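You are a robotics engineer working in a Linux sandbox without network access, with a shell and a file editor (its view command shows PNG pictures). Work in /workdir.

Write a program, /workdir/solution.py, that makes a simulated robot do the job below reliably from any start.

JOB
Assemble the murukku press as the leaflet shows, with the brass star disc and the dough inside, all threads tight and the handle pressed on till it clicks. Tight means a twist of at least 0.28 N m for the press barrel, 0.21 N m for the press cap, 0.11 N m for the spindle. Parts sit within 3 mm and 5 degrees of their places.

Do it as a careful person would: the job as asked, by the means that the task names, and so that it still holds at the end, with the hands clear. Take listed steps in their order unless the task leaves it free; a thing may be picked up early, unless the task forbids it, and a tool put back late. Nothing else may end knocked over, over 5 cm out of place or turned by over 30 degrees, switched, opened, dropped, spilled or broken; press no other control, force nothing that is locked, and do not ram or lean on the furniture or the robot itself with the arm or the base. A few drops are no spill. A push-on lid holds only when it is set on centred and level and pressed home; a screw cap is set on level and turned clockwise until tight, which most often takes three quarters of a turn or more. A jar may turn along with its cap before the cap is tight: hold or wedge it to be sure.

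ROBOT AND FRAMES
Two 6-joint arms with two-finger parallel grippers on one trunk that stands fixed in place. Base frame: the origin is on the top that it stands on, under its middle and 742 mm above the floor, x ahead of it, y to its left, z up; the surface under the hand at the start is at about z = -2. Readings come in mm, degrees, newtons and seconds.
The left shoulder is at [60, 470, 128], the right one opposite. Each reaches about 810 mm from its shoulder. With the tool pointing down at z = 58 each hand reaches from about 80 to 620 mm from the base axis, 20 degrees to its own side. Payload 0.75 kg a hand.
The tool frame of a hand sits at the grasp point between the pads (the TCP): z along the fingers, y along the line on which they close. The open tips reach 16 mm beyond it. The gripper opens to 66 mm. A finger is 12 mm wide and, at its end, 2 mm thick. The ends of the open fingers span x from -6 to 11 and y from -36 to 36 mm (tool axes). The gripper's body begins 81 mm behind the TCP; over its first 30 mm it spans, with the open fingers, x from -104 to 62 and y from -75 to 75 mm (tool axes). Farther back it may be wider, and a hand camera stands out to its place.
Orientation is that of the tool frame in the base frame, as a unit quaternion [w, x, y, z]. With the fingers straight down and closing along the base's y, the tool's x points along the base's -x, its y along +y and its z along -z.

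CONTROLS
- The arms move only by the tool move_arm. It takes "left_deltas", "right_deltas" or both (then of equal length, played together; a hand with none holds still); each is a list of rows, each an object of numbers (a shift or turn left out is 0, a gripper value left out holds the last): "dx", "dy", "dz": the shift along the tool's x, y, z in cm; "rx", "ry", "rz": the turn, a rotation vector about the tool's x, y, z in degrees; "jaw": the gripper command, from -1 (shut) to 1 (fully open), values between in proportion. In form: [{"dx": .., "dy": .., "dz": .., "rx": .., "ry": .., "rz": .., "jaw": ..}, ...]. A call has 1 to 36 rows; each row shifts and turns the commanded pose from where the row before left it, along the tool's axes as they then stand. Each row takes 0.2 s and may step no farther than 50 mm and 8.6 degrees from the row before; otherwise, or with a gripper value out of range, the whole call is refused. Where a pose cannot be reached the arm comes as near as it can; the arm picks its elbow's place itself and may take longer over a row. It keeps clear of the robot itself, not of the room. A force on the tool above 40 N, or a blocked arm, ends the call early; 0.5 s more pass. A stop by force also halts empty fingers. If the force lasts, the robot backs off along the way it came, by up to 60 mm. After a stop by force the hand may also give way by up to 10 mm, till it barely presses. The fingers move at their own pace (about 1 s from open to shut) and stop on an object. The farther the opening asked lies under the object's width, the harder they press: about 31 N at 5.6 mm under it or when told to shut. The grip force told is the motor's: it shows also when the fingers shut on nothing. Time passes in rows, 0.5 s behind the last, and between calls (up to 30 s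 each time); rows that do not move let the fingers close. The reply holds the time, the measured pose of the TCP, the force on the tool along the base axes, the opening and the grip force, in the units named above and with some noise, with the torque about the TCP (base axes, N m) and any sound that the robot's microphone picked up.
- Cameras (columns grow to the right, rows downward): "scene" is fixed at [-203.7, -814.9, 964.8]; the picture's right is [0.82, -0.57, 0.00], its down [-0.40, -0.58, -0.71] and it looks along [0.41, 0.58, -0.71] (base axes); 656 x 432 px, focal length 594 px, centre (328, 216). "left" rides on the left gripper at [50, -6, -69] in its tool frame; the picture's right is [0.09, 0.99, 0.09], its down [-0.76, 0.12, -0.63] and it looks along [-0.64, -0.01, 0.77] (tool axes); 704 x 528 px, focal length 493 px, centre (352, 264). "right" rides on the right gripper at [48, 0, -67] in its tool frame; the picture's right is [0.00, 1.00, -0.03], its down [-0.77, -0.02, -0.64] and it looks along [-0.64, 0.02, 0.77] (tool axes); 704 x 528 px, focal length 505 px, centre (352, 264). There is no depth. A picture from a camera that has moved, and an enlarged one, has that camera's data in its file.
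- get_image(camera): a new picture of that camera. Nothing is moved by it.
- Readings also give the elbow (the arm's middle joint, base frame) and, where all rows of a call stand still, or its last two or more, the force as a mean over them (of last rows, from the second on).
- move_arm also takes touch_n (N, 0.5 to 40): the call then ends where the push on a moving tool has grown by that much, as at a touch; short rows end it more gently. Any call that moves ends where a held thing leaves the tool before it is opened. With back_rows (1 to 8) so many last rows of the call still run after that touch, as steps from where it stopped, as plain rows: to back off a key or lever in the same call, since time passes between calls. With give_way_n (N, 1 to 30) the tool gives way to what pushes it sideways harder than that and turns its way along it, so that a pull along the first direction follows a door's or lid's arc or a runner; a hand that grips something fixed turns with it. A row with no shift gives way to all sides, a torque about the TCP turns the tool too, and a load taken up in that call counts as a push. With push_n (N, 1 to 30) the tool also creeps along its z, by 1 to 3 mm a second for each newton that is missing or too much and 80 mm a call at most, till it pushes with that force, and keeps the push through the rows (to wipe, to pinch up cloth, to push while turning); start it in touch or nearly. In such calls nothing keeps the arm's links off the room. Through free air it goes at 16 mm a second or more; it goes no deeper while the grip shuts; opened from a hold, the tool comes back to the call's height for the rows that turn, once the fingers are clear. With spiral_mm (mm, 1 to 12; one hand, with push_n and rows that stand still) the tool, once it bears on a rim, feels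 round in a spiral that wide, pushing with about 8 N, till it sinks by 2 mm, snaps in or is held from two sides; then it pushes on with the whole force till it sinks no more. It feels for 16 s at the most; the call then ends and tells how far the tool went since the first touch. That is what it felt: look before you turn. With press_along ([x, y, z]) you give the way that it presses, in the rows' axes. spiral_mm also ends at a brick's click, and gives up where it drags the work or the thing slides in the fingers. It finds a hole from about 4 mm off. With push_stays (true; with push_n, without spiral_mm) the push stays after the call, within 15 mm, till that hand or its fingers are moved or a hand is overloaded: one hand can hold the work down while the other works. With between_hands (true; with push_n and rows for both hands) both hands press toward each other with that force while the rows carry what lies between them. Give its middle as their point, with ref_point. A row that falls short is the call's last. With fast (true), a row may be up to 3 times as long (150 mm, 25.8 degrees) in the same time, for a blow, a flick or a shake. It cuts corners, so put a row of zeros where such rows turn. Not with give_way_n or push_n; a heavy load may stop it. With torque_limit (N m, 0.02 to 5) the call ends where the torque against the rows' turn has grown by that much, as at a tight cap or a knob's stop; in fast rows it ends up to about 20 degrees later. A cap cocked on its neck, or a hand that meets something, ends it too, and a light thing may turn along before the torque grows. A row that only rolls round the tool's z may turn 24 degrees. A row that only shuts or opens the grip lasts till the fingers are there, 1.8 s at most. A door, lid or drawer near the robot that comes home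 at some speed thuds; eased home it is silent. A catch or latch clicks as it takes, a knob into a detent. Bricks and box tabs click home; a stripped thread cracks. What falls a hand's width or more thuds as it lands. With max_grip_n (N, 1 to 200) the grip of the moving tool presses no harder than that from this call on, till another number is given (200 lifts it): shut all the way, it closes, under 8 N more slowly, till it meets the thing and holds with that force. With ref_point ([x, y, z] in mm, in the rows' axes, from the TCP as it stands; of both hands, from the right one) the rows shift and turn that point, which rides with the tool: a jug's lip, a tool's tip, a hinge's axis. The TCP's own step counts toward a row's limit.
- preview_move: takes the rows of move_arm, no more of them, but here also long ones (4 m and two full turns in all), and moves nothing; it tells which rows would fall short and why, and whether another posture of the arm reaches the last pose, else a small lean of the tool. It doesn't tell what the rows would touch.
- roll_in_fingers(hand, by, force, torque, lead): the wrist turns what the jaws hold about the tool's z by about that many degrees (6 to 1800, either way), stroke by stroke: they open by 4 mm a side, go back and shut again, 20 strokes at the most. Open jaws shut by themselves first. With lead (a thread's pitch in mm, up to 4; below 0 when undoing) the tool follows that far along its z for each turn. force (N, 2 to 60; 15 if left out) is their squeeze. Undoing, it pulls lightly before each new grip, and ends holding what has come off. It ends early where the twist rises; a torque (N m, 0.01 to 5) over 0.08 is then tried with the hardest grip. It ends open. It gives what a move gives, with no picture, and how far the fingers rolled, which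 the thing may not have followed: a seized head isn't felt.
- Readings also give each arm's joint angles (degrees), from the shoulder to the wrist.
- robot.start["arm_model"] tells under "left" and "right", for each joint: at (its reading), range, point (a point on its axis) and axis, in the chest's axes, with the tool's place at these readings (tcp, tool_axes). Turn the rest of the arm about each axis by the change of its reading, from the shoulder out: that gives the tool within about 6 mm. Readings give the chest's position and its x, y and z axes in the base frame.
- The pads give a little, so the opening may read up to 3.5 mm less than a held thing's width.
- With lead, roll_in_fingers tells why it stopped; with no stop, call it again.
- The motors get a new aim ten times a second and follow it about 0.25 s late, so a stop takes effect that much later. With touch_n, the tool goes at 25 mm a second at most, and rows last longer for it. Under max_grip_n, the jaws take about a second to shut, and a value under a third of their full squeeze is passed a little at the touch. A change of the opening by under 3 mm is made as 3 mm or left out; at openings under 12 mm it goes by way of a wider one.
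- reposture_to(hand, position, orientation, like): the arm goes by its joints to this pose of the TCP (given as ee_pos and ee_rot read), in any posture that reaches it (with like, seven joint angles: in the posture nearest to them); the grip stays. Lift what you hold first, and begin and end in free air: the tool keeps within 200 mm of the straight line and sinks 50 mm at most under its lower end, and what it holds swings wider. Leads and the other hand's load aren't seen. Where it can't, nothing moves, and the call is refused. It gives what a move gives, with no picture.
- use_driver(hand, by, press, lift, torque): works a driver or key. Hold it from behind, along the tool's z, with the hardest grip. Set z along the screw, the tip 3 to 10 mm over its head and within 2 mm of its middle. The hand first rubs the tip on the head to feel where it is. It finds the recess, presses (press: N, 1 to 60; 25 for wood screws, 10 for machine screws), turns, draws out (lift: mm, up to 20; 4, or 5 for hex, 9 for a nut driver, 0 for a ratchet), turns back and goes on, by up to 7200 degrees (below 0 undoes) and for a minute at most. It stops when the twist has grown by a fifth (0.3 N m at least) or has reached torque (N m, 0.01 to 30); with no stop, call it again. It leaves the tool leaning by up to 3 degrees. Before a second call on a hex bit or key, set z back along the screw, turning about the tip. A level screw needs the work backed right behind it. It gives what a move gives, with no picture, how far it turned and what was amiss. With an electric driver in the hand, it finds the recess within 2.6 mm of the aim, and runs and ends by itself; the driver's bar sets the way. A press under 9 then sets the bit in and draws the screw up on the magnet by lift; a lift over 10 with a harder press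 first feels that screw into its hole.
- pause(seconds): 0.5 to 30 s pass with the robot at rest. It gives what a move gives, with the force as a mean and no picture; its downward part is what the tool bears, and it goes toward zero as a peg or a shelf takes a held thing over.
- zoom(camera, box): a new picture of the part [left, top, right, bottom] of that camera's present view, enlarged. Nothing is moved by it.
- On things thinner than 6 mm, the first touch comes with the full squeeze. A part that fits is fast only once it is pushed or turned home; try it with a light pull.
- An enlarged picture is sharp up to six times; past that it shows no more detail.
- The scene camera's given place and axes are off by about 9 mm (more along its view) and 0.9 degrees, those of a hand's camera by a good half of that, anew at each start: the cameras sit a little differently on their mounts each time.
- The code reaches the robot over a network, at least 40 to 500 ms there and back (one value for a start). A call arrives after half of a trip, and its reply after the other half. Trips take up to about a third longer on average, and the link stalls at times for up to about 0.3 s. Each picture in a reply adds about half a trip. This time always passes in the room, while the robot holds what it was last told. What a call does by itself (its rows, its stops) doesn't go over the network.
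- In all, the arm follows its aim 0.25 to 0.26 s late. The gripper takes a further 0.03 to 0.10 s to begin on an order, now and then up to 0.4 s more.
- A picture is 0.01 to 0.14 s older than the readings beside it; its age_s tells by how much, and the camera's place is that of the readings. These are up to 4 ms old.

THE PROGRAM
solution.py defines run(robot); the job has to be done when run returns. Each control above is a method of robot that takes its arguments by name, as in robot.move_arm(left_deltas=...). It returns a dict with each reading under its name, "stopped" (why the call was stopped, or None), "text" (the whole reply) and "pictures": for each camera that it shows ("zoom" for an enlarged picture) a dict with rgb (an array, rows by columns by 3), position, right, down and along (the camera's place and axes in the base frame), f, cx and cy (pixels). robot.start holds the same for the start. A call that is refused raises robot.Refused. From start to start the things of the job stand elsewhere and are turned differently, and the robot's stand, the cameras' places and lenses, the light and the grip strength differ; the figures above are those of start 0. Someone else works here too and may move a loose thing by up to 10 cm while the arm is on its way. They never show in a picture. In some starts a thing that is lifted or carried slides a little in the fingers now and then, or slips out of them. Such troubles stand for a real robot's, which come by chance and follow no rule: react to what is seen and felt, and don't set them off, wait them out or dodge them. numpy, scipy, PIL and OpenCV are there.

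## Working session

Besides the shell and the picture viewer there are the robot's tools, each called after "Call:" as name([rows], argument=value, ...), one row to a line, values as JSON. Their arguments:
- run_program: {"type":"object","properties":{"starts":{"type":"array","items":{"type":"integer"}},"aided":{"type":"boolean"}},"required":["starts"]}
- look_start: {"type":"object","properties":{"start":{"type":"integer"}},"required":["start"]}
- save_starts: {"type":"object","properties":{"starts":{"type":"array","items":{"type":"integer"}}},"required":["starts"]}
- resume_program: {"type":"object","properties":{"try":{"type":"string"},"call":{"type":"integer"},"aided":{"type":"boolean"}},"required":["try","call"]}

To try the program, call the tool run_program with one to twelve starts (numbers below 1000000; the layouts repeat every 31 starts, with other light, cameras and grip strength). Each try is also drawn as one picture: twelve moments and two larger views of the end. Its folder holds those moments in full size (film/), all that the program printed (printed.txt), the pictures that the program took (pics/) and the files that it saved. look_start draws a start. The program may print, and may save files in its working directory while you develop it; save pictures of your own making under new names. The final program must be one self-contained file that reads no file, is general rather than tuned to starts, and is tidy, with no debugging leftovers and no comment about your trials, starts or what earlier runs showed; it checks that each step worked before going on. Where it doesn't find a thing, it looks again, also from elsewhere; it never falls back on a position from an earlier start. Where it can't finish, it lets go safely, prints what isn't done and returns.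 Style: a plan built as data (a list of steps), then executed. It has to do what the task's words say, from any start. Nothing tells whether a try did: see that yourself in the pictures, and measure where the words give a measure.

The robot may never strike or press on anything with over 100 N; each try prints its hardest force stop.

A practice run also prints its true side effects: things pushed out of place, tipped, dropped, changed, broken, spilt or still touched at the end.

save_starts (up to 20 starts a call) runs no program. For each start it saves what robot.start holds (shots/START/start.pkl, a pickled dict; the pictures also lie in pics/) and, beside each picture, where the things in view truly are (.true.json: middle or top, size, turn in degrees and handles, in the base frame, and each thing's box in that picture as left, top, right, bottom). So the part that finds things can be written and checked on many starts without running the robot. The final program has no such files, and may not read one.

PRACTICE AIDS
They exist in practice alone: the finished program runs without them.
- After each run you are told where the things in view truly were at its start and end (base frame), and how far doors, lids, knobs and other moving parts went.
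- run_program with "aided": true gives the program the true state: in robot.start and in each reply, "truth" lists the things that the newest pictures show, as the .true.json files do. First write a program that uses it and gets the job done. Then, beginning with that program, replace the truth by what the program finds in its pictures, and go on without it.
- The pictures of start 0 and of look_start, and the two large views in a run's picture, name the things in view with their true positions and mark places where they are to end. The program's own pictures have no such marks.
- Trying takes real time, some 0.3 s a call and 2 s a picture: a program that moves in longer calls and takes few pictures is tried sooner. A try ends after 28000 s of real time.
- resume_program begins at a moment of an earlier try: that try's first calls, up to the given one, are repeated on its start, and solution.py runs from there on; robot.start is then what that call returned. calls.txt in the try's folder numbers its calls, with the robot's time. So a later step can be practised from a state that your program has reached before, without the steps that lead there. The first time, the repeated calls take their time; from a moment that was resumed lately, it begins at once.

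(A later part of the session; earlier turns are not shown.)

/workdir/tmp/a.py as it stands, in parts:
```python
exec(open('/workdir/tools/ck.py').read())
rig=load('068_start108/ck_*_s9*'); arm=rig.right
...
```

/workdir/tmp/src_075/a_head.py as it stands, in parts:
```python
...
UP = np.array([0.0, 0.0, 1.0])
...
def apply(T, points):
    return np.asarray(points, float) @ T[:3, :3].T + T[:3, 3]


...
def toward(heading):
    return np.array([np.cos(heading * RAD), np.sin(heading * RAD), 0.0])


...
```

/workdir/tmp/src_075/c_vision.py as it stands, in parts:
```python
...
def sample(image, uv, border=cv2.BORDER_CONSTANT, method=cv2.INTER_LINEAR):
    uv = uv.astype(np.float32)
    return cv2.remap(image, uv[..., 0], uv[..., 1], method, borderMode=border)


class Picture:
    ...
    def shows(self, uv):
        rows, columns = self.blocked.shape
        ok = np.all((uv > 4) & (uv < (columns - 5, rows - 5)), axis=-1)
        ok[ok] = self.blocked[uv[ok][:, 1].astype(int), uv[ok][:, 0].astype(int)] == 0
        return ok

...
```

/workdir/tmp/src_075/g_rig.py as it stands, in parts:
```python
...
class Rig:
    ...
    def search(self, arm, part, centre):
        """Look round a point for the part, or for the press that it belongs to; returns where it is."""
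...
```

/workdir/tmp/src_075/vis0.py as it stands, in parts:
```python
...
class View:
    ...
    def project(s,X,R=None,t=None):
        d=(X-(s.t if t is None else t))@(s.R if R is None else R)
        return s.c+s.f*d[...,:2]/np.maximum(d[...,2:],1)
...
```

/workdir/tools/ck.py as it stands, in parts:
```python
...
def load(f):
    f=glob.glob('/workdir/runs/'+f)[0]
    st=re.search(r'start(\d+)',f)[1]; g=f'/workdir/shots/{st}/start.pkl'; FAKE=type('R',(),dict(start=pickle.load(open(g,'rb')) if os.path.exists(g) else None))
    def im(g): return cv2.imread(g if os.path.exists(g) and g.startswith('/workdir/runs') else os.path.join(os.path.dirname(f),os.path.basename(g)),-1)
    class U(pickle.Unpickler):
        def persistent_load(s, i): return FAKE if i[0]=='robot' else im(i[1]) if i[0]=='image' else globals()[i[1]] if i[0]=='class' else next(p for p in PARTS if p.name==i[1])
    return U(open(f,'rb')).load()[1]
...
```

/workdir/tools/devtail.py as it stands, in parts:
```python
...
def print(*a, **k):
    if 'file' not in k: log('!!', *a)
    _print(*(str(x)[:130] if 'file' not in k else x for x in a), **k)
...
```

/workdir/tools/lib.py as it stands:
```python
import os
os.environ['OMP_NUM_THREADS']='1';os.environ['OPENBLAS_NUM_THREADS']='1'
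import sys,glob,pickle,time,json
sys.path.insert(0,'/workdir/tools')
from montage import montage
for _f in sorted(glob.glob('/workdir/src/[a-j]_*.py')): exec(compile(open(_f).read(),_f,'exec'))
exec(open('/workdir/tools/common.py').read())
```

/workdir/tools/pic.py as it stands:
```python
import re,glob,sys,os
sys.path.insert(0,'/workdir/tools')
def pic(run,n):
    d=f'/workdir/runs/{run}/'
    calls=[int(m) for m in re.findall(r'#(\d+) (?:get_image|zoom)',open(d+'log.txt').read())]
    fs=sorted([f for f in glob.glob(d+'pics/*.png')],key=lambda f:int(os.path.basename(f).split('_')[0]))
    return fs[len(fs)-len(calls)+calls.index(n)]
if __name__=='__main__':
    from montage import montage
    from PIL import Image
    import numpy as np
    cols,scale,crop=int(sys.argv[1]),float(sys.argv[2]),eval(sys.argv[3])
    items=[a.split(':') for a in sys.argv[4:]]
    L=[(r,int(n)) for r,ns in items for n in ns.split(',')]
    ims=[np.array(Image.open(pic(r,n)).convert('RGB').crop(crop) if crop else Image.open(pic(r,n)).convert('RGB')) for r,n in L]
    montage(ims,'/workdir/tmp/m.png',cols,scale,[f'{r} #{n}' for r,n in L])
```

```bash
cd /workdir && cat src/g_rig.py && cat src/f_site.py
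```

```text
# ------------------------------------------------ looking, carrying, grasping

# Views for the left hand, mirrored for the right: TCP, heading, lean ahead, lean aside.
SURVEY = [((270, 270, 230), 0, -15, 0), ((350, 330, 240), 0, -15, 0), ((300, 380, 200), 0, -15, 0),
          ((340, 340, 200), -45, 0, 0), ((320, 390, 200), -90, 0, 0), ((340, 380, 200), -135, -15, 0),
          ((300, 300, 200), -135, -15, 0), ((255, 250, 200), -130, -15, 0), ((340, 240, 190), -130, 0, -15),
          ((300, 130, 170), -95, 8, 15), ((230, 90, 200), -40, -10, -15), ((290, 240, 170), -10, 12, 20),
          ((250, 200, 200), 100, -15, 0), ((310, 170, 200), 80, 0, 0)]
PARKED = ((280, 330, 210), -40)
CLEARANCE, BERTH = 15.0, 24.0       # kept above and beside the things on the way
TRAY_HEIGHT = 25.0
FARTHEST_VIEW = 380.0               # the leaflet stands behind the trays
NEAR = 270.0                        # parts as near as this to the camera are measured in passing
LANDMARKS = (CAP, BARREL, TRIPOD)   # the parts by which the press is best recognised
ASLANT = 50.0                       # the lean of a grip that can stand a lying part up
LEG_GRIP = Grip(42.0, 9.5, 22, [leg + 180 for leg in LEGS], behind=57.0, lean=35)
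HOLDER = [radius * toward(a) + 33 * UP for radius in (8, 18) for a in range(0, 360, 30)]


def easiest(poses, cost):
    best = min(poses, key=cost)
    if cost(best) == np.inf:
        raise Failure(f"{np.round(best[:3, 3])} is out of reach")
    return best


class Rig:
    """The two arms and what they know."""

    def __init__(self, robot):
        self.left, self.right = self.arms = [Arm(robot, "left"), Arm(robot, "right")]
        self.world = World(self.arms)
        self.room = None
        self.site = np.zeros(3)
        self.working = self.right
        self.failed_grasps = []

    def mirrored(self, arm, at, heading, ahead=0, aside=0):
        side = 1 if arm is self.left else -1
        return pointing_down(np.multiply(at, (1, side, 1)), side * heading) @ pose(turn=(side * aside, -ahead, 0))

    def employ(self, arm):
        """Let this arm work next, with the other one out of its way."""
        if self.working not in (None, arm):
            self.travel(self.working, self.mirrored(self.working, *PARKED))
        self.working = arm
        return arm

    def travel(self, arm, target):
        """Go to target, or as near above it as is clear, rising and leaning no more than the way requires."""
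        headroom = self.world.headroom(BERTH, floor=self.world.table + TRAY_HEIGHT)
        cloud, droop = arm.cloud, arm.load.grip.aside / 2 if arm.load else 0

        def lowest_clear(T):
            return T[2, 3] + CLEARANCE + droop - headroom(apply(T, cloud))

        poses = [arm.tool] + arm.line_to(arm.eased(target), 25)
        heights = np.array([lowest_clear(arm.eased(at_height(T, lowest_clear(T)))) for T in poses])
        for end in (0, -1):
            heights[end] = max(heights[end], poses[end][2, 3])
        heights = np.minimum(np.maximum.accumulate(heights), np.maximum.accumulate(heights[::-1])[::-1])
        path = poses[:1]
        for T, height in zip(poses[1:] + poses[-1:], np.r_[np.maximum(heights[:-1], heights[1:]), heights[-1]]):
            climb = np.linspace(path[-1][2, 3], height, int(np.ceil(abs(height - path[-1][2, 3]) / 12 - 0.2)) + 1)
            path += [at_height(path[-1], z) for z in climb[1:]] + [at_height(T, height)]
        arm.follow([arm.eased(T) for T in path[1:]])

    def vantage(self, arm, part, T):
        """A pose near T and no lower, from which the camera sees the part past fingers and load."""
        placed, scale = self.world.current[part].pose, self.world.scale
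        frame = arm.adopt(copy(arm.first_picture), arm.q)
        hidden = self.world.hider(frame, part)
        if arm.load:
            frame.block(apply(arm.tool, arm.load.cloud))

        def merit(view):
            frame.camera = view @ arm.camera_mount
            points = part.outline(apply(inverse(placed), frame.eye) / scale, True)[0] * scale
            in_view = frame.shows(frame.project(apply(placed, points * (1.1, 1.1, 1))))
            exposed = ~hidden(apply(placed, points))
            detour = np.linalg.norm(view[:3, 3] - T[:3, 3]) + 0.3 * flat_distance(view[:3, 3], arm.tool[:3, 3])
            return np.mean(in_view & exposed) / max(0.6, exposed.mean()) - detour / 600

        best = -np.inf, T
        for turn in (0, -65, 65):
            turned = nudged(T, (0, 0, 0, 0, 0, turn))
            ahead, aside = toward(heading_of(turned)), toward(heading_of(turned) + 90)
            for x, y, z in product(range(-20, 121, 20), range(-150, 151, 25), (0, 35, 70)):
                view = arm.eased(pose(y * aside - x * ahead + z * UP) @ turned)
                if (score := merit(view)) > best[0] and self.may_go(arm, view):
                    best = score, view
            if best[0] > 0.5 or not arm.load:
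                break
        return best[1]

    @staticmethod
    def may_go(arm, T):
        return flat_distance(T[:3, 3], (0, 0)) > MAST_BERTH - 10 and arm.reaches(T)

    def find(self, arm, part, T):
        """Look at the part from near T, and round about if it is not there; returns where it is."""
        world = self.world
        self.travel(arm, self.vantage(arm, part, T))
        if part in world.observe(arm.look(), [part], NEAR):
            return world.current[part].at
        return self.search(arm, part, world.current[part].at)

    def search(self, arm, part, centre):
        """Look round a point for the part, or for the press that it belongs to; returns where it is."""
        world = self.world
        press = world.mounted if part in world.mounted else {}
        landmark = next((other for other in LANDMARKS if other in press and other is not part), None)
        tops = [world.top_of(other)[2] + FINGERTIP[2] + CLEARANCE + 10 for other in press]
        out, height = arm.outward(centre), max(arm.tool[2, 3], world.table + 170, *tops)
        self.travel(arm, at_height(arm.tool, height))
        places = [centre] + [centre + 110 * toward(out + a) for a in (90, -90, 180, 0)]
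        for place, turn in product(places, (0, 70, -70)):
            view = arm.eased(at_height(pointing_down(place - 110 * toward(out + turn), out + turn), height))
            if self.may_go(arm, view) and view[0, 3] < FARTHEST_VIEW and tilt_of(view) > 155:
                self.travel(arm, view)
                seen = world.observe(arm.look(), [part, landmark], NEAR)
                if part in seen:
                    return world.current[part].at
                if landmark in seen and flat_distance(world.current[landmark].at, centre) > 12:
                    return world.current[landmark].at
        raise Missing(f"the {part.name} is not to be seen")

    def awkwardness(self, arm, part):
        """A cost of tool poses at the part; it is low for untried ones with level jaws, room and little effort."""
        world, cloud = self.world, arm.cloud
        headrooms = {berth: world.headroom(berth, but=part) for berth in np.arange(CELL, BERTH + 1, CELL)}
        clearance = world.headroom(CELL, but=part, floor=world.table)

        def cost(T):
            hand = apply(T, cloud)
            overlap = 0 if part in world.mounted else max(0, -clearance(hand), 2 * (8 - mast_gap(hand)))
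            cramp = CELL * sum(room(hand) < berth for berth, room in headrooms.items())
            tried = sum((T[:3, 0] @ failed[:3, 0]) ** 8 for failed in self.failed_grasps)
            return arm.effort(T) + cramp + 5 * overlap + 150 * abs(T[2, 1]) - 8 * T[2, 0] + 30 * tried
        return cost

    def grasp_pose(self, arm, part, grip):
        """A toppled part is taken aslant from its top's side, so that it can be stood up, or failing that anyhow."""
        seen, cost = self.world.current[part], self.awkwardness(arm, part)
        grips = map(grip.aslant, (ASLANT, -ASLANT, -65, 90, -90, 125, -125)) if seen.toppled else [grip]
        poses = [T for option in grips for T in option.tool_poses(seen.pose, self.world.scale)]
        return easiest(poses, lambda T: cost(T) + 90 * (T[:3, 2] @ seen.pose[:3, 2] > -0.1))

    def hover(self, arm, part, T):
        """Go above T, and make sure that the part is still there."""
        self.travel(arm, T)
        if self.world.misses(arm.look(), part):
            if part in self.world.mounted:
                self.world.expect_press(self.world.current[part].at)
            raise Failure(f"the {part.name} has been moved")

    def reach_round(self, arm, part, grasp, within):
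        """Bring the open fingers down round a part."""
        self.hover(arm, part, grasp)
        arm.settle(at_height(grasp, arm.tool[2, 3]), within=(1.5, 3.0, 1.2))
        arm.move(raised(grasp, 2), 6)
        if arm.tool[2, 3] < grasp[2, 3] + 12:
            arm.settle(grasp, within=within)
        if arm.tool[2, 3] > grasp[2, 3] + 4:
            raise Failure(f"the fingers do not get round the {part.name}")

    def close_on(self, arm, part, grip):
        if grip.force < 10:
            arm.set_opening(self.world.scale * grip.width - 2.5, grip.force)
        arm.set_opening(0, grip.force)
        if not grip.fits(arm.opening, self.world.scale):
            raise Failure(f"the fingers have missed the {part.name}")

    def arm_for(self, part, grip):
        """The nearest arm that can take the part to the press; the left one gets there only leaning."""
        arms = self.arms if grip.lean else [self.right]
        return min(arms, key=lambda arm: flat_distance(arm.shoulder, self.world.current[part].at))

    def locate(self, part, grip):
        """Look at the part from above until it is where it was last seen; returns the arm that can take it."""
        world = self.world
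        if part in world.mounted:
            world.current[part].slack = ASKEW
        for _ in range(4):
            believed, top = world.current[part], world.top_of(part)
            arm, at = self.employ(self.arm_for(part, grip)), believed.at
            arm.set_opening(grip.opening(world.scale))
            standing = believed.sightings and not believed.toppled
            T = self.grasp_pose(arm, part, grip) if standing else pointing_down(top, arm.outward(top))
            if flat_distance(self.find(arm, part, at_height(T, top[2] + FINGERTIP[2] + CLEARANCE + 10)), at) < 6:
                break
        return arm

    def hemmed_in(self, arm, part, grip):
        """Whether there is no room for the hand round a loose part."""
        hand = apply(self.grasp_pose(arm, part, grip), arm.cloud)
        return part not in self.world.mounted and self.world.headroom(CELL, but=part)(hand) < -20

    def take(self, arm, part, grip):
        """Grasp a part that has been located, and lift it."""
        world, placement = self.world, self.world.current[part]
        grasp = self.grasp_pose(arm, part, grip)
        self.failed_grasps.append(grasp)
        self.reach_round(arm, part, grasp, (0.7, min(1.2, part.height / 3), 0.6))
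        if grip.sink:
            arm.dip(FINGERTIP, arm.tool[2, 3] - grasp[2, 3] + grip.sink, 0)
        self.close_on(arm, part, grip)
        self.failed_grasps.clear()
        world.forget(part)
        arm.load = Load(part, grip, world.scale, inverse(arm.tool) @ placement.pose)
        arm.move(raised(arm.tool, 25), 12)

    def pick(self, part, grip):
        """Take the part, if need be after making room and standing it up; returns the arm that holds it."""
        for _ in range(5):
            arm = self.locate(part, grip)
            if self.hemmed_in(arm, part, grip):
                self.slide_press(refuge(self.world, self.room, part))
            elif self.world.current[part].toppled:
                self.take(arm, part, grip.aslant(ASLANT))
                self.put_aside(arm)
            else:
                self.take(arm, part, grip)
                return arm
        raise Failure(f"the {part.name} does not come to stand free")

    def turn_over(self, part, grip):
        """Lay the part down, and take its foot for its top from then on."""
        arm = self.pick(part, replace(grip.aslant(45), level=0.42 * part.height))
        arm.load.pose = arm.load.pose @ pose(arm.load.scale * part.height * UP, (180, 0, 0))
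        self.put_aside(arm)

    def release(self, arm, grip):
        """Open the fingers; if they jam in a bore, open them higher up."""
        opening = grip.opening(self.world.scale)
        if arm.load:
            placed = arm.tool @ arm.load.pose
            self.world.expect(arm.load.part, placed, placed[2, 3] - self.world.table, LOOSE)
            arm.load = None
        for _ in range(4):
            arm.set_opening(opening)
            if arm.opening > opening - 3:
                break
            arm.set_opening(arm.opening - 3, grip.force)
            arm.lift(4)
        arm.relax()

    def clears_table(self, arm, T):
        return tilt_of(T) > MOST_LEVEL and apply(T, hand_cloud(arm.opening))[:, 2].min() > self.world.table - 5

    def put_down(self, arm, placed):
        """Set the load down at this pose; one that could topple is measured and levelled first."""
        load = arm.load
        self.travel(arm, placed @ inverse(load.pose))
        if load.part.lying:
            arm.look()
        T = placed @ inverse(load.pose)
        if not self.clears_table(arm, T):
            raise Failure(f"the {load.part.name} has swung in the fingers")
        arm.move(raised(T, 7 if load.part.lying else 3), 6)
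        if load.part.lying:
            arm.settle(T, load.foot, (3.0, 2.0, 1.0), above=5.0)
        arm.dip(load.foot, arm.tool[2, 3] - T[2, 3], 0)
        self.release(arm, load.grip)

    def put_aside(self, arm):
        """Put the load on a bare part of the table: upright if the grip allows, else lying handy for a better one."""
        load, place, part = arm.load, spare_place(self.world, self.room, self.site, arm), arm.load.part
        held, regrip = spun(-bearing(load.pose[2, :3])) @ inverse(load.pose), np.eye(4)
        if part.lying and not self.clears_table(arm, pose(place) @ held):
            regrip = inverse(held) @ load.grip.aslant(ASLANT).tool_poses(np.eye(4), load.scale)[0]
            held = pose(load.scale * np.array([-part.height / 2, 0, part.lying[0]]), (0, part.lying[1], 0)) @ held
        poses, cost = [pose(place, (0, 0, a)) @ held for a in range(0, 360, 15)], self.awkwardness(arm, part)
        self.put_down(arm, easiest(poses, lambda T: cost(T) + min(200, cost(T @ regrip))) @ load.pose)

    def recover(self):
        """After a failure: stop pressing, and note a load that has slipped out."""
        arm, world = self.working, self.world
        arm.relax()
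        load = arm.load
        if load and not load.grip.fits(arm.opening, world.scale):
            arm.load = None
            world.expect_dropped(load.part, apply(arm.tool, load.foot))

    def inspect(self, part, height, axis, turns=(0,)):
        """Look at a part that should now top the press at this height; returns how much higher it is."""
        world = self.world
        world.mounted[part] = height
        world.expect_press(axis)
        for turn in turns:
            self.look_at_press(self.right, part, turn)
        return world.current[part].at[2] - world.table - world.scale * height

    def look_at_press(self, arm, part, turn=0):
        """Look at a part of the press, and follow the press if someone has moved it."""
        world = self.world
        self.employ(arm)
        for _ in range(3):
            top = max((world.top_of(other) for other in world.mounted), key=lambda point: point[2]) + CLEARANCE * UP
            believed, heading = world.current[part].at, arm.outward(top) + turn
            T = arm.load.tool_for(top, heading) if arm.load else pointing_down(top + (FINGERTIP[2] + 10) * UP, heading)
            found = self.find(arm, part, T)
            if flat_distance(found, believed) < 12:
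                return
            world.expect_press(found)
        raise Failure("the press does not stay in its place")

    def press_stands_at(self, place):
        return flat_distance(self.world.current[TRIPOD].at, place) < 20

    def slide_press(self, place):
        """Unless the press stands at this place, slide it there by a leg."""
        world = self.world
        for _ in range(4):
            if self.press_stands_at(place):
                return
            if self.working.load:
                self.put_aside(self.working)
            arm = self.employ(self.right)
            arm.set_opening(FULL_OPENING)
            stand = world.current[TRIPOD].at
            out = arm.outward(stand)
            found = self.find(arm, TRIPOD, pointing_down(stand - 110 * toward(out) + 130 * UP, out))
            if flat_distance(found, stand) < 12:
                grasps = LEG_GRIP.tool_poses(world.current[TRIPOD].pose, world.scale)
                grasp = min(grasps, key=lambda T: abs(wrapped(heading_of(T) - 100)))
                arm.set_opening(LEG_GRIP.opening(world.scale))
                self.reach_round(arm, TRIPOD, grasp, (1.5, 1.5, 1.5))
                self.close_on(arm, TRIPOD, LEG_GRIP)
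                start = arm.tool
                with suppress(Stopped):
                    arm.move(pose((place - found) * (1, 1, 0)) @ start, 5, touching=True)
                found = found + (arm.tool - start)[:3, 3]
                self.release(arm, LEG_GRIP)
            world.expect_press(found)
            self.look_at_press(arm, list(world.mounted)[-1])
        raise Failure("the press does not slide to where it should")


# --------------------------------------------------------- room on the table

GROUND = np.stack(np.meshgrid(np.arange(40, 400, CELL), np.arange(-220, 200, CELL), indexing="ij"), -1)
MAST_BERTH = 155.0      # from the robot's middle to the axis of a turning hand


def mast_gap(points):
    """How far some points stay from the robot's mast, which leans back."""
    x, y, z = points.T
    return np.hypot(x + np.maximum(0, z - 40) / 3, y).min() - 50


def feet_of(world):
    return np.array([apply(world.current[TRIPOD].pose, world.scale * FOOT_CIRCLE * toward(leg)) for leg in LEGS])


def room_at(room, points):
    return sample(room, (points[..., :2] - GROUND[0, 0])[..., ::-1] / CELL)


def table_room(world, pictures):
    """For each cell of GROUND, how far the bare table extends round it."""
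    points = np.dstack([GROUND, np.full(GROUND.shape[:2], world.table)])
    views, votes = np.zeros((2, *GROUND.shape[:2]))
    for arm in {picture.arm for picture in pictures}:
        own = [(picture, picture.project(points)) for picture in pictures if picture.arm is arm]
        colours = np.log([sample(cv2.blur(picture.rgb.astype(np.float32), (5, 5)), uv) + 1 for picture, uv in own])
        seen = np.array([picture.shows(uv) for picture, uv in own])
        tints = np.diff(colours, axis=-1)
        bare = np.linalg.norm(tints - np.median(tints[seen], axis=0), axis=-1) < 0.12
        views += seen.sum(0)
        votes += (seen & bare).sum(0)
    bare = votes > 0.3 * views
    for foot in feet_of(world):
        bare |= np.linalg.norm(points - foot, axis=-1) < 2 * FOOT_RADIUS
    return CELL * cv2.distanceTransform(cv2.medianBlur(bare.astype(np.uint8), 5), cv2.DIST_L2, 5)


def best_site(world, room, reaches):
    """The tripod's pose with most room for its feet, its hands and the arms' reaches."""
    sites = GROUND[::2, ::2]

    def distance(point):
        return np.linalg.norm(sites - point[:2], axis=-1)

    margins = [reach - distance(arm.shoulder) for arm, reach in reaches]
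    margins += [distance(other.at) - world.scale * (other.part.radius + FOOT_CIRCLE + FOOT_RADIUS)
                for other in world.current.values() if other.part is not TRIPOD]
    margins.append(distance(np.zeros(2)) - MAST_BERTH)
    options = []
    for yaw in range(0, 120, 10):
        feet = [sites + world.scale * FOOT_CIRCLE * toward(yaw + leg)[:2] for leg in LEGS]
        spare = [room_at(room, foot) - world.scale * FOOT_RADIUS for foot in feet]
        cramp = np.exp(-np.array(margins + spare) / 10).sum(0)
        options.append((cramp.min(), pose((*sites.reshape(-1, 2)[cramp.argmin()], world.table), (0, 0, yaw))))
    return min(options, key=lambda option: option[0])[1]


def refuge(world, room, part):
    """Where the press can slide over bare table to get away from a part that has fallen beside it."""
    at = world.current[part].at
    if not world.mounted or flat_distance(stand := world.current[TRIPOD].at, at) > 150:
        raise Failure(f"there is no room for the hand round the {part.name}")

    def merit(place):
        tracks = np.linspace(feet_of(world), feet_of(world) + place - stand, 8)[2:]
        past_part = np.linalg.norm((tracks - at)[..., :2], axis=-1) - part.radius
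        spare = np.minimum(room_at(room, tracks), past_part).min() - 2 * FOOT_RADIUS
        return flat_distance(place, at) + 3 * min(0, spare, flat_distance(place, (0, 0)) - MAST_BERTH)

    return max((stand + 70 * toward(a) for a in range(0, 360, 10)), key=merit)


def spare_place(world, room, site, arm):
    """A bare place on the table, clear of the robot, the site and all parts, that the arm reaches with ease."""
    def distance(point):
        return np.linalg.norm(GROUND - point[:2], axis=-1)

    taken = [site] + [other.at for other in world.current.values()]
    margins = [distance(point) - FOOT_CIRCLE - FOOT_RADIUS for point in taken]
    inside = np.minimum(GROUND - GROUND[0, 0], GROUND[-1, -1] - GROUND).min(-1)
    margin = np.min(margins + [room, inside, GROUND[..., 0] + 60 - MAST_BERTH], axis=0)
    merit = margin.clip(None, 60) - abs(distance(arm.shoulder) - 0.7 * SPAN) / 10
    return np.r_[GROUND.reshape(-1, 2)[merit.argmax()], world.table]
```

```bash
cd /workdir && cat tools/ck.py; cat tools/common.py; ls runs | wc -l; ls shots | wc -l; ls runs/102_start169 runs/102_start169/pics | head -40; cat runs/102_start169/pics/004_left.json; grep -n "def adopt" -A28 src/d_arm.py; grep -n "def look" -A22 src/d_arm.py
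```

```text
exec(open('/workdir/tools/lib.py').read())
def load(f):
    f=glob.glob('/workdir/runs/'+f)[0]
    st=re.search(r'start(\d+)',f)[1]; g=f'/workdir/shots/{st}/start.pkl'; FAKE=type('R',(),dict(start=pickle.load(open(g,'rb')) if os.path.exists(g) else None))
    def im(g): return cv2.imread(g if os.path.exists(g) and g.startswith('/workdir/runs') else os.path.join(os.path.dirname(f),os.path.basename(g)),-1)
    class U(pickle.Unpickler):
        def persistent_load(s, i): return FAKE if i[0]=='robot' else im(i[1]) if i[0]=='image' else globals()[i[1]] if i[0]=='class' else next(p for p in PARTS if p.name==i[1])
    return U(open(f,'rb')).load()[1]
from pic import pic
def replay(rig,run,n=None,f=None):
    f=f or pic(run,n); arm=rig.left if 'left' in f else rig.right
    def P(f): return Picture(dict(json.load(open(f[:-4]+'.json')),rgb=cv2.imread(f)[...,::-1]))
    p=P(f); told=p.camera@inverse(inverse(arm.home_pose)@P(f'/workdir/runs/{run}/pics/000_{arm.side}.png').camera)
    e=arm.errors; arm.errors=e*0; q=arm.joints_for(told); arm.errors=e
    if n:
        for l in open(f'/workdir/runs/{run}/log.txt'):
            m=re.match(r"   #(\d+) .*'%s_deltas.* o([\d.]+) g"%arm.side,l)
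            if m and int(m[1])<n: arm.opening=float(m[2])
    arm.q=q; return arm.adopt(p,q)
def crop(im,c,h):
    c=np.clip(np.asarray(c).astype(int),h,np.array(im.shape[1::-1])-h); return im[c[1]-h:c[1]+h,c[0]-h:c[0]+h]
np.set_printoptions(suppress=True,linewidth=200,precision=2)
TN={'tripod':'press tripod','star disc':'star disc','barrel':'press barrel','dough':'dough roll','piston':'piston','cap':'press cap','spindle':'spindle','handle':'wooden handle'}
def true_poses(truth):
    T={t['name']:t for t in truth};out={}
    for p in PARTS:
        t=T.get(TN[p.name])
        if t is None: continue
        P=pose([*t['centre'][:2],t['foot_top_z'][0]],(0,0,t['yaw']))
        if p is TRIPOD: P=P@pose((0,-18.2*t['size'][0]/146.7,0))
        out[p]=P
    return out
def draw(im,pic,part,T,s,col=(0,255,255),r=0):
    P,_=part.outline(apply(inverse(T),pic.eye)/s)
    for u in pic.project(apply(T,s*P)).clip(-9,2000):
        cv2.circle(im,(int(round(u[0])),int(round(u[1]))),r,col,-1)
    return im
140
40
runs/102_start169:
calls.txt
ck_0058_s0.pkl
ck_0077_s1.pkl
ck_0107_s2.pkl
ck_0227_s3.pkl
ck_0311_s4.pkl
ck_0353_s5.pkl
ck_0376_s6.pkl
ck_0404_s7.pkl
ck_0488_s8.pkl
ck_0525_s9.pkl
ck_0644_s10.pkl
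ck_0681_s11.pkl
ck_0701_s12.pkl
ck_0702_s13.pkl
film
film.png
im_0.png
im_1.png
im_10.png
im_100.png
im_101.png
im_102.png
im_103.png
im_104.png
im_105.png
im_106.png
im_107.png
im_108.png
im_109.png
im_11.png
im_110.png
im_111.png
im_112.png
im_113.png
im_114.png
im_115.png
im_116.png
im_117.png
{"position": [236.2, 266.8, 311.3], "right": [-0.0198, 0.9991, -0.0384], "down": [0.9118, 0.0338, 0.4094], "along": [0.4103, -0.027, -0.9115], "f": 442.2, "cx": 352.0, "cy": 264.0, "age_s": 0.088}423:    def adopt(self, picture, q):
424-        """Give a picture the camera's pose at the readings q, and mask the fingers out."""
425-        picture.arm, picture.q, picture.slack = self, q.copy(), np.zeros(6)
426-        picture.camera, picture.blocked = self.camera_at(q)[0], np.zeros_like(picture.blocked)
427-        fingers = picture.camera @ inverse(self.mount)
428-        for side in (1, -1):
429-            picture.block(apply(fingers, np.r_[finger_section(self.opening, side, 0),
430-                                               finger_section(self.opening, side, 60)]))
431-        return picture
432-
433-    def measure_load(self, picture):
434-        """Refit the load's pose in the fingers."""
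435-        load, spread = self.load, (2, 0.6, 2, 2, 2, 5)
436-        shape = load.shape(self.opening)
437-        camera, picture.camera = picture.camera, self.camera_mount
438-        fine = 0.7 * picture.pixels_per_mm(apply(load.pose, load.scale * shape.height * UP))
439-        best = fit_outline(picture, shape.outline, load.pose, load.scale, spread, [fine] * 4)
440-        for cant, swing, ahead, down in product((0, 8, -8), (0, 7, -7, 14, -14, 21, -21), (0, 5, -5), (0, 5, -5, 10)):
441-            slide = pose(FINGERTIP + (ahead, 0, down), (cant, swing, 0)) @ pose(-FINGERTIP)
442-            fit = fit_part(picture, shape, slide @ load.pose, load.scale, spread)
443-            to_beat = max(best.quality + 0.03 if best else 0, 0.78 if cant or swing else 0)
444-            if fit and fit.quality > to_beat:
445-                best = fit
446-            if best and best.quality > SURE_FIT:
447-                break
448-        picture.camera = camera
449-        load.doubtful = not best or best.quality < 0.68 - load.part.faint / 2
450-        if not load.doubtful:
451-            load.pose = best.pose
415:    def look(self):
416-        """A new picture, in which the load is measured and masked out."""
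417-        picture = self.adopt(Picture(self.robot.get_image(camera=self.side)["pictures"][self.side]), self.q)
418-        if self.load:
419-            self.measure_load(picture)
420-            picture.block(apply(self.tool, self.load.cloud))
421-        return picture
422-
423-    def adopt(self, picture, q):
424-        """Give a picture the camera's pose at the readings q, and mask the fingers out."""
425-        picture.arm, picture.q, picture.slack = self, q.copy(), np.zeros(6)
426-        picture.camera, picture.blocked = self.camera_at(q)[0], np.zeros_like(picture.blocked)
427-        fingers = picture.camera @ inverse(self.mount)
428-        for side in (1, -1):
429-            picture.block(apply(fingers, np.r_[finger_section(self.opening, side, 0),
430-                                               finger_section(self.opening, side, 60)]))
431-        return picture
432-
433-    def measure_load(self, picture):
434-        """Refit the load's pose in the fingers."""
435-        load, spread = self.load, (2, 0.6, 2, 2, 2, 5)
436-        shape = load.shape(self.opening)
437-        camera, picture.camera = picture.camera, self.camera_mount
```

```bash
cd /workdir; ls runs/*/ck_*_s0.pkl | wc -l; ls runs/*/pics/000_right.png | wc -l; cat > tools/casts.py <<'E'
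import glob,re,cv2,numpy as np
rows={}
for d in sorted(glob.glob('/workdir/runs/*_start*'))+sorted(glob.glob('/workdir/shots/*')):
    st=int(re.search(r'(?:start|shots/)(\d+)',d)[1])
    for side in ('left','right'):
        fs=glob.glob(f'{d}/pics/*000_{side}.png')
        if not fs: continue
        im=cv2.imread(fs[0])[...,::-1].astype(np.float32)
        h,w,_=im.shape
        low=im[int(.7*h):]
        low=np.concatenate([low[:,:w//4],low[:,-w//4:]],1).reshape(-1,3)
        v=low.sum(1); dark=low[(v<np.percentile(v,45))&(v>np.percentile(v,20))].mean(0)
        rows[st,side]=dark
out=sorted(rows.items(),key=lambda kv:kv[1][0]/kv[1][2])
print(len(out))
for k,v in out[:8]+out[-14:]: print(k,v.round(1),'R/B %.2f G/B %.2f'%(v[0]/v[2],v[1]/v[2]))
E
python tools/casts.py
```

```text
64
114
296
(135, 'right') [16.4 20.4 22.4] R/B 0.73 G/B 0.91
(86, 'right') [19.5 22.5 24.9] R/B 0.78 G/B 0.90
(0, 'right') [46.7 54.4 55.8] R/B 0.84 G/B 0.98
(29, 'left') [16.7 18.3 19.7] R/B 0.85 G/B 0.93
(64, 'right') [22.6 25.2 26.3] R/B 0.86 G/B 0.96
(4, 'right') [25.5 29.  29.2] R/B 0.87 G/B 0.99
(171, 'left') [18.8 22.  21.5] R/B 0.87 G/B 1.03
(39, 'right') [18.1 21.2 20.5] R/B 0.88 G/B 1.03
(111, 'left') [30.6 26.9 23.6] R/B 1.29 G/B 1.14
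(90, 'right') [25.2 24.4 19.5] R/B 1.30 G/B 1.25
(25, 'right') [17.8 15.  13.7] R/B 1.30 G/B 1.09
(67, 'left') [15.9 14.3 12.2] R/B 1.30 G/B 1.17
(128, 'left') [27.8 24.9 21.3] R/B 1.31 G/B 1.17
(146, 'right') [35.8 33.3 27.2] R/B 1.32 G/B 1.22
(66, 'right') [31.7 30.2 23.9] R/B 1.32 G/B 1.26
(113, 'right') [29.3 24.9 22. ] R/B 1.33 G/B 1.13
(147, 'right') [47.1 44.4 34.9] R/B 1.35 G/B 1.27
(23, 'right') [20.9 16.9 15.1] R/B 1.39 G/B 1.12
(165, 'right') [23.7 21.3 17. ] R/B 1.39 G/B 1.25
(67, 'right') [25.6 22.2 18. ] R/B 1.42 G/B 1.24
(68, 'left') [22.9 19.7 15.5] R/B 1.48 G/B 1.27
(170, 'right') [26.9 21.  16. ] R/B 1.68 G/B 1.31
```

```bash
cd /workdir && cat > tools/tints.py <<'E'
exec(open('/workdir/tools/ck.py').read())
rows=[]
seen=set()
for f in sorted(glob.glob('/workdir/runs/*/ck_*_s0.pkl'),reverse=True):
    st=int(re.search(r'start(\d+)',f)[1])
    if st in seen: continue
    try: rig=load(f[len('/workdir/runs/'):])
    except Exception as e: print(f,'fail',repr(e)[:80]); continue
    seen.add(st)
    W=rig.world
    for pl in W.placements:
        part=pl.part
        patch=W.scale*np.array([part.patch[0]*toward(a)+part.patch[1]*UP for a in range(0,360,30)])
        for s in pl.sightings:
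            p=s.picture
            if p.rgb is None: continue
            uv=p.project(apply(pl.pose,patch)); ok=p.shows(uv)
            if ok.sum()<6: continue
            rgb=sample(cv2.blur(p.rgb,(3,3)).astype(np.float32),uv[ok][None],method=cv2.INTER_NEAREST)[0]
            fp=p.rgb[p.blocked>0].astype(float)
            v=fp.sum(1); white=fp[v<np.median(v)].mean(0)
            rows.append((st,p.arm.side,part.name,part.colour,rgb,white,np.median(fp,axis=0)))
pickle.dump(rows,open('/workdir/tmp/tints.pkl','wb'))
print(len(seen),len(rows))
E
timeout 550 python tools/tints.py 2>&1 | tail -20
```

```text
60 3595
```

```bash
cd /workdir && cat > tools/tints2.py <<'E'
import pickle,numpy as np,cv2,collections
np.set_printoptions(suppress=True,linewidth=200,precision=2)
rows=pickle.load(open('/workdir/tmp/tints.pkl','rb'))
def hsv(c): return cv2.cvtColor((c[None]/255).astype(np.float32),cv2.COLOR_RGB2HSV)[0]
camw=collections.defaultdict(list)
for r in rows: camw[r[:2]].append(r[5]/r[5].mean())
for mode in ('raw','pic','median','cam'):
    print(mode)
    for name in sorted({r[2] for r in rows}):
        H=[]
        for st,side,n,col,rgb,w,m in rows:
            if n!=name: continue
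            g={'raw':np.ones(3),'pic':w,'median':m,'cam':np.mean(camw[st,side],0)}[mode]
            x=hsv(rgb*g.mean()/g); H.append(np.median(x,0))
        H=np.array(H); q=[0,0.5,5,50,95,99.5,100]
        print(f'  {name:10s}',len(H),'hue',np.percentile(H[:,0],q).round(0),'sat',np.percentile(H[:,1],q),'val',np.percentile(H[:,2],[0,5,100]))
E
python tools/tints2.py
```

```text
raw
  barrel     429 hue [33. 33. 34. 39. 47. 52. 53.] sat [0.48 0.49 0.59 0.74 0.83 0.87 0.88] val [0.19 0.23 0.77]
  cap        553 hue [30. 31. 33. 39. 44. 46. 47.] sat [0.58 0.63 0.7  0.81 0.9  0.95 0.96] val [0.21 0.24 0.52]
  dough      449 hue [34. 34. 35. 41. 52. 57. 57.] sat [0.31 0.31 0.36 0.44 0.53 0.55 0.56] val [0.32 0.41 0.74]
  handle     469 hue [31. 31. 33. 40. 45. 50. 53.] sat [0.46 0.48 0.56 0.72 0.82 0.85 0.89] val [0.25 0.3  0.89]
  piston     526 hue [31. 31. 34. 39. 45. 48. 49.] sat [0.54 0.57 0.64 0.74 0.84 0.89 0.9 ] val [0.24 0.3  1.  ]
  spindle    403 hue [  6.  11.  15.  53. 327. 346. 349.] sat [0.01 0.01 0.03 0.1  0.22 0.27 0.47] val [0.25 0.32 0.56]
  star disc  377 hue [32. 32. 34. 40. 47. 52. 53.] sat [0.47 0.54 0.63 0.73 0.83 0.89 0.93] val [0.22 0.25 1.  ]
  tripod     389 hue [33. 33. 34. 39. 47. 49. 49.] sat [0.53 0.55 0.61 0.73 0.85 0.9  0.91] val [0.18 0.25 0.69]
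pic
  barrel     429 hue [31. 32. 33. 38. 42. 44. 45.] sat [0.44 0.45 0.57 0.72 0.81 0.84 0.85] val [0.18 0.23 0.78]
  cap        553 hue [30. 31. 33. 38. 42. 44. 46.] sat [0.58 0.61 0.68 0.8  0.89 0.94 0.94] val [0.2  0.24 0.52]
  dough      449 hue [28. 29. 30. 37. 43. 46. 50.] sat [0.29 0.31 0.34 0.4  0.47 0.49 0.51] val [0.3  0.39 0.71]
  handle     469 hue [30. 30. 33. 38. 43. 46. 46.] sat [0.41 0.44 0.54 0.71 0.79 0.84 0.88] val [0.23 0.3  0.88]
  piston     526 hue [29. 31. 33. 38. 43. 45. 49.] sat [0.55 0.56 0.62 0.72 0.82 0.86 0.88] val [0.24 0.3  0.86]
  spindle    403 hue [  5.   7.  13. 234. 338. 349. 350.] sat [0.01 0.01 0.02 0.04 0.1  0.22 0.34] val [0.25 0.31 0.54]
  star disc  377 hue [32. 32. 34. 38. 42. 49. 64.] sat [0.25 0.43 0.6  0.71 0.8  0.86 0.91] val [0.2  0.26 0.98]
  tripod     389 hue [30. 30. 33. 38. 43. 45. 45.] sat [0.46 0.52 0.59 0.71 0.82 0.88 0.91] val [0.19 0.25 0.68]
median
  barrel     429 hue [30. 31. 33. 38. 43. 44. 45.] sat [0.43 0.46 0.57 0.72 0.81 0.84 0.85] val [0.18 0.23 0.8 ]
  cap        553 hue [30. 31. 33. 38. 43. 44. 45.] sat [0.57 0.61 0.68 0.8  0.89 0.94 0.94] val [0.2  0.24 0.53]
  dough      449 hue [23. 27. 30. 39. 45. 48. 51.] sat [0.29 0.31 0.34 0.4  0.46 0.48 0.5 ] val [0.3 0.4 0.7]
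  handle     469 hue [28. 30. 34. 39. 43. 45. 46.] sat [0.39 0.43 0.54 0.71 0.79 0.84 0.88] val [0.23 0.3  0.87]
  piston     526 hue [28. 30. 32. 38. 43. 46. 49.] sat [0.53 0.56 0.62 0.72 0.82 0.86 0.88] val [0.24 0.3  0.86]
  spindle    403 hue [  0.   5.  12. 175. 337. 352. 353.] sat [0.01 0.01 0.02 0.05 0.09 0.23 0.35] val [0.25 0.31 0.55]
  star disc  377 hue [31. 31. 33. 38. 43. 47. 54.] sat [0.24 0.43 0.6  0.71 0.8  0.86 0.91] val [0.2  0.26 0.95]
  tripod     389 hue [30. 30. 34. 38. 43. 45. 45.] sat [0.46 0.52 0.58 0.71 0.82 0.88 0.91] val [0.19 0.25 0.7 ]
cam
  barrel     429 hue [31. 32. 33. 38. 42. 44. 45.] sat [0.44 0.45 0.57 0.72 0.81 0.84 0.85] val [0.19 0.23 0.79]
  cap        553 hue [30. 31. 33. 38. 42. 44. 44.] sat [0.58 0.61 0.69 0.8  0.89 0.94 0.94] val [0.2  0.24 0.53]
  dough      449 hue [29. 30. 32. 37. 43. 46. 46.] sat [0.3  0.31 0.33 0.4  0.46 0.49 0.49] val [0.31 0.4  0.7 ]
  handle     469 hue [30. 30. 34. 38. 43. 45. 45.] sat [0.4  0.45 0.55 0.71 0.79 0.84 0.88] val [0.24 0.3  0.88]
  piston     526 hue [30. 31. 33. 38. 43. 45. 49.] sat [0.55 0.56 0.62 0.72 0.82 0.86 0.88] val [0.24 0.3  0.87]
  spindle    403 hue [  6.   8.  14. 237. 339. 352. 353.] sat [0.01 0.01 0.02 0.04 0.1  0.21 0.35] val [0.25 0.31 0.54]
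  star disc  377 hue [32. 32. 34. 38. 42. 49. 58.] sat [0.28 0.43 0.6  0.71 0.8  0.86 0.91] val [0.2  0.26 0.99]
  tripod     389 hue [30. 32. 33. 38. 43. 45. 45.] sat [0.46 0.53 0.58 0.71 0.82 0.88 0.91] val [0.19 0.25 0.69]
```

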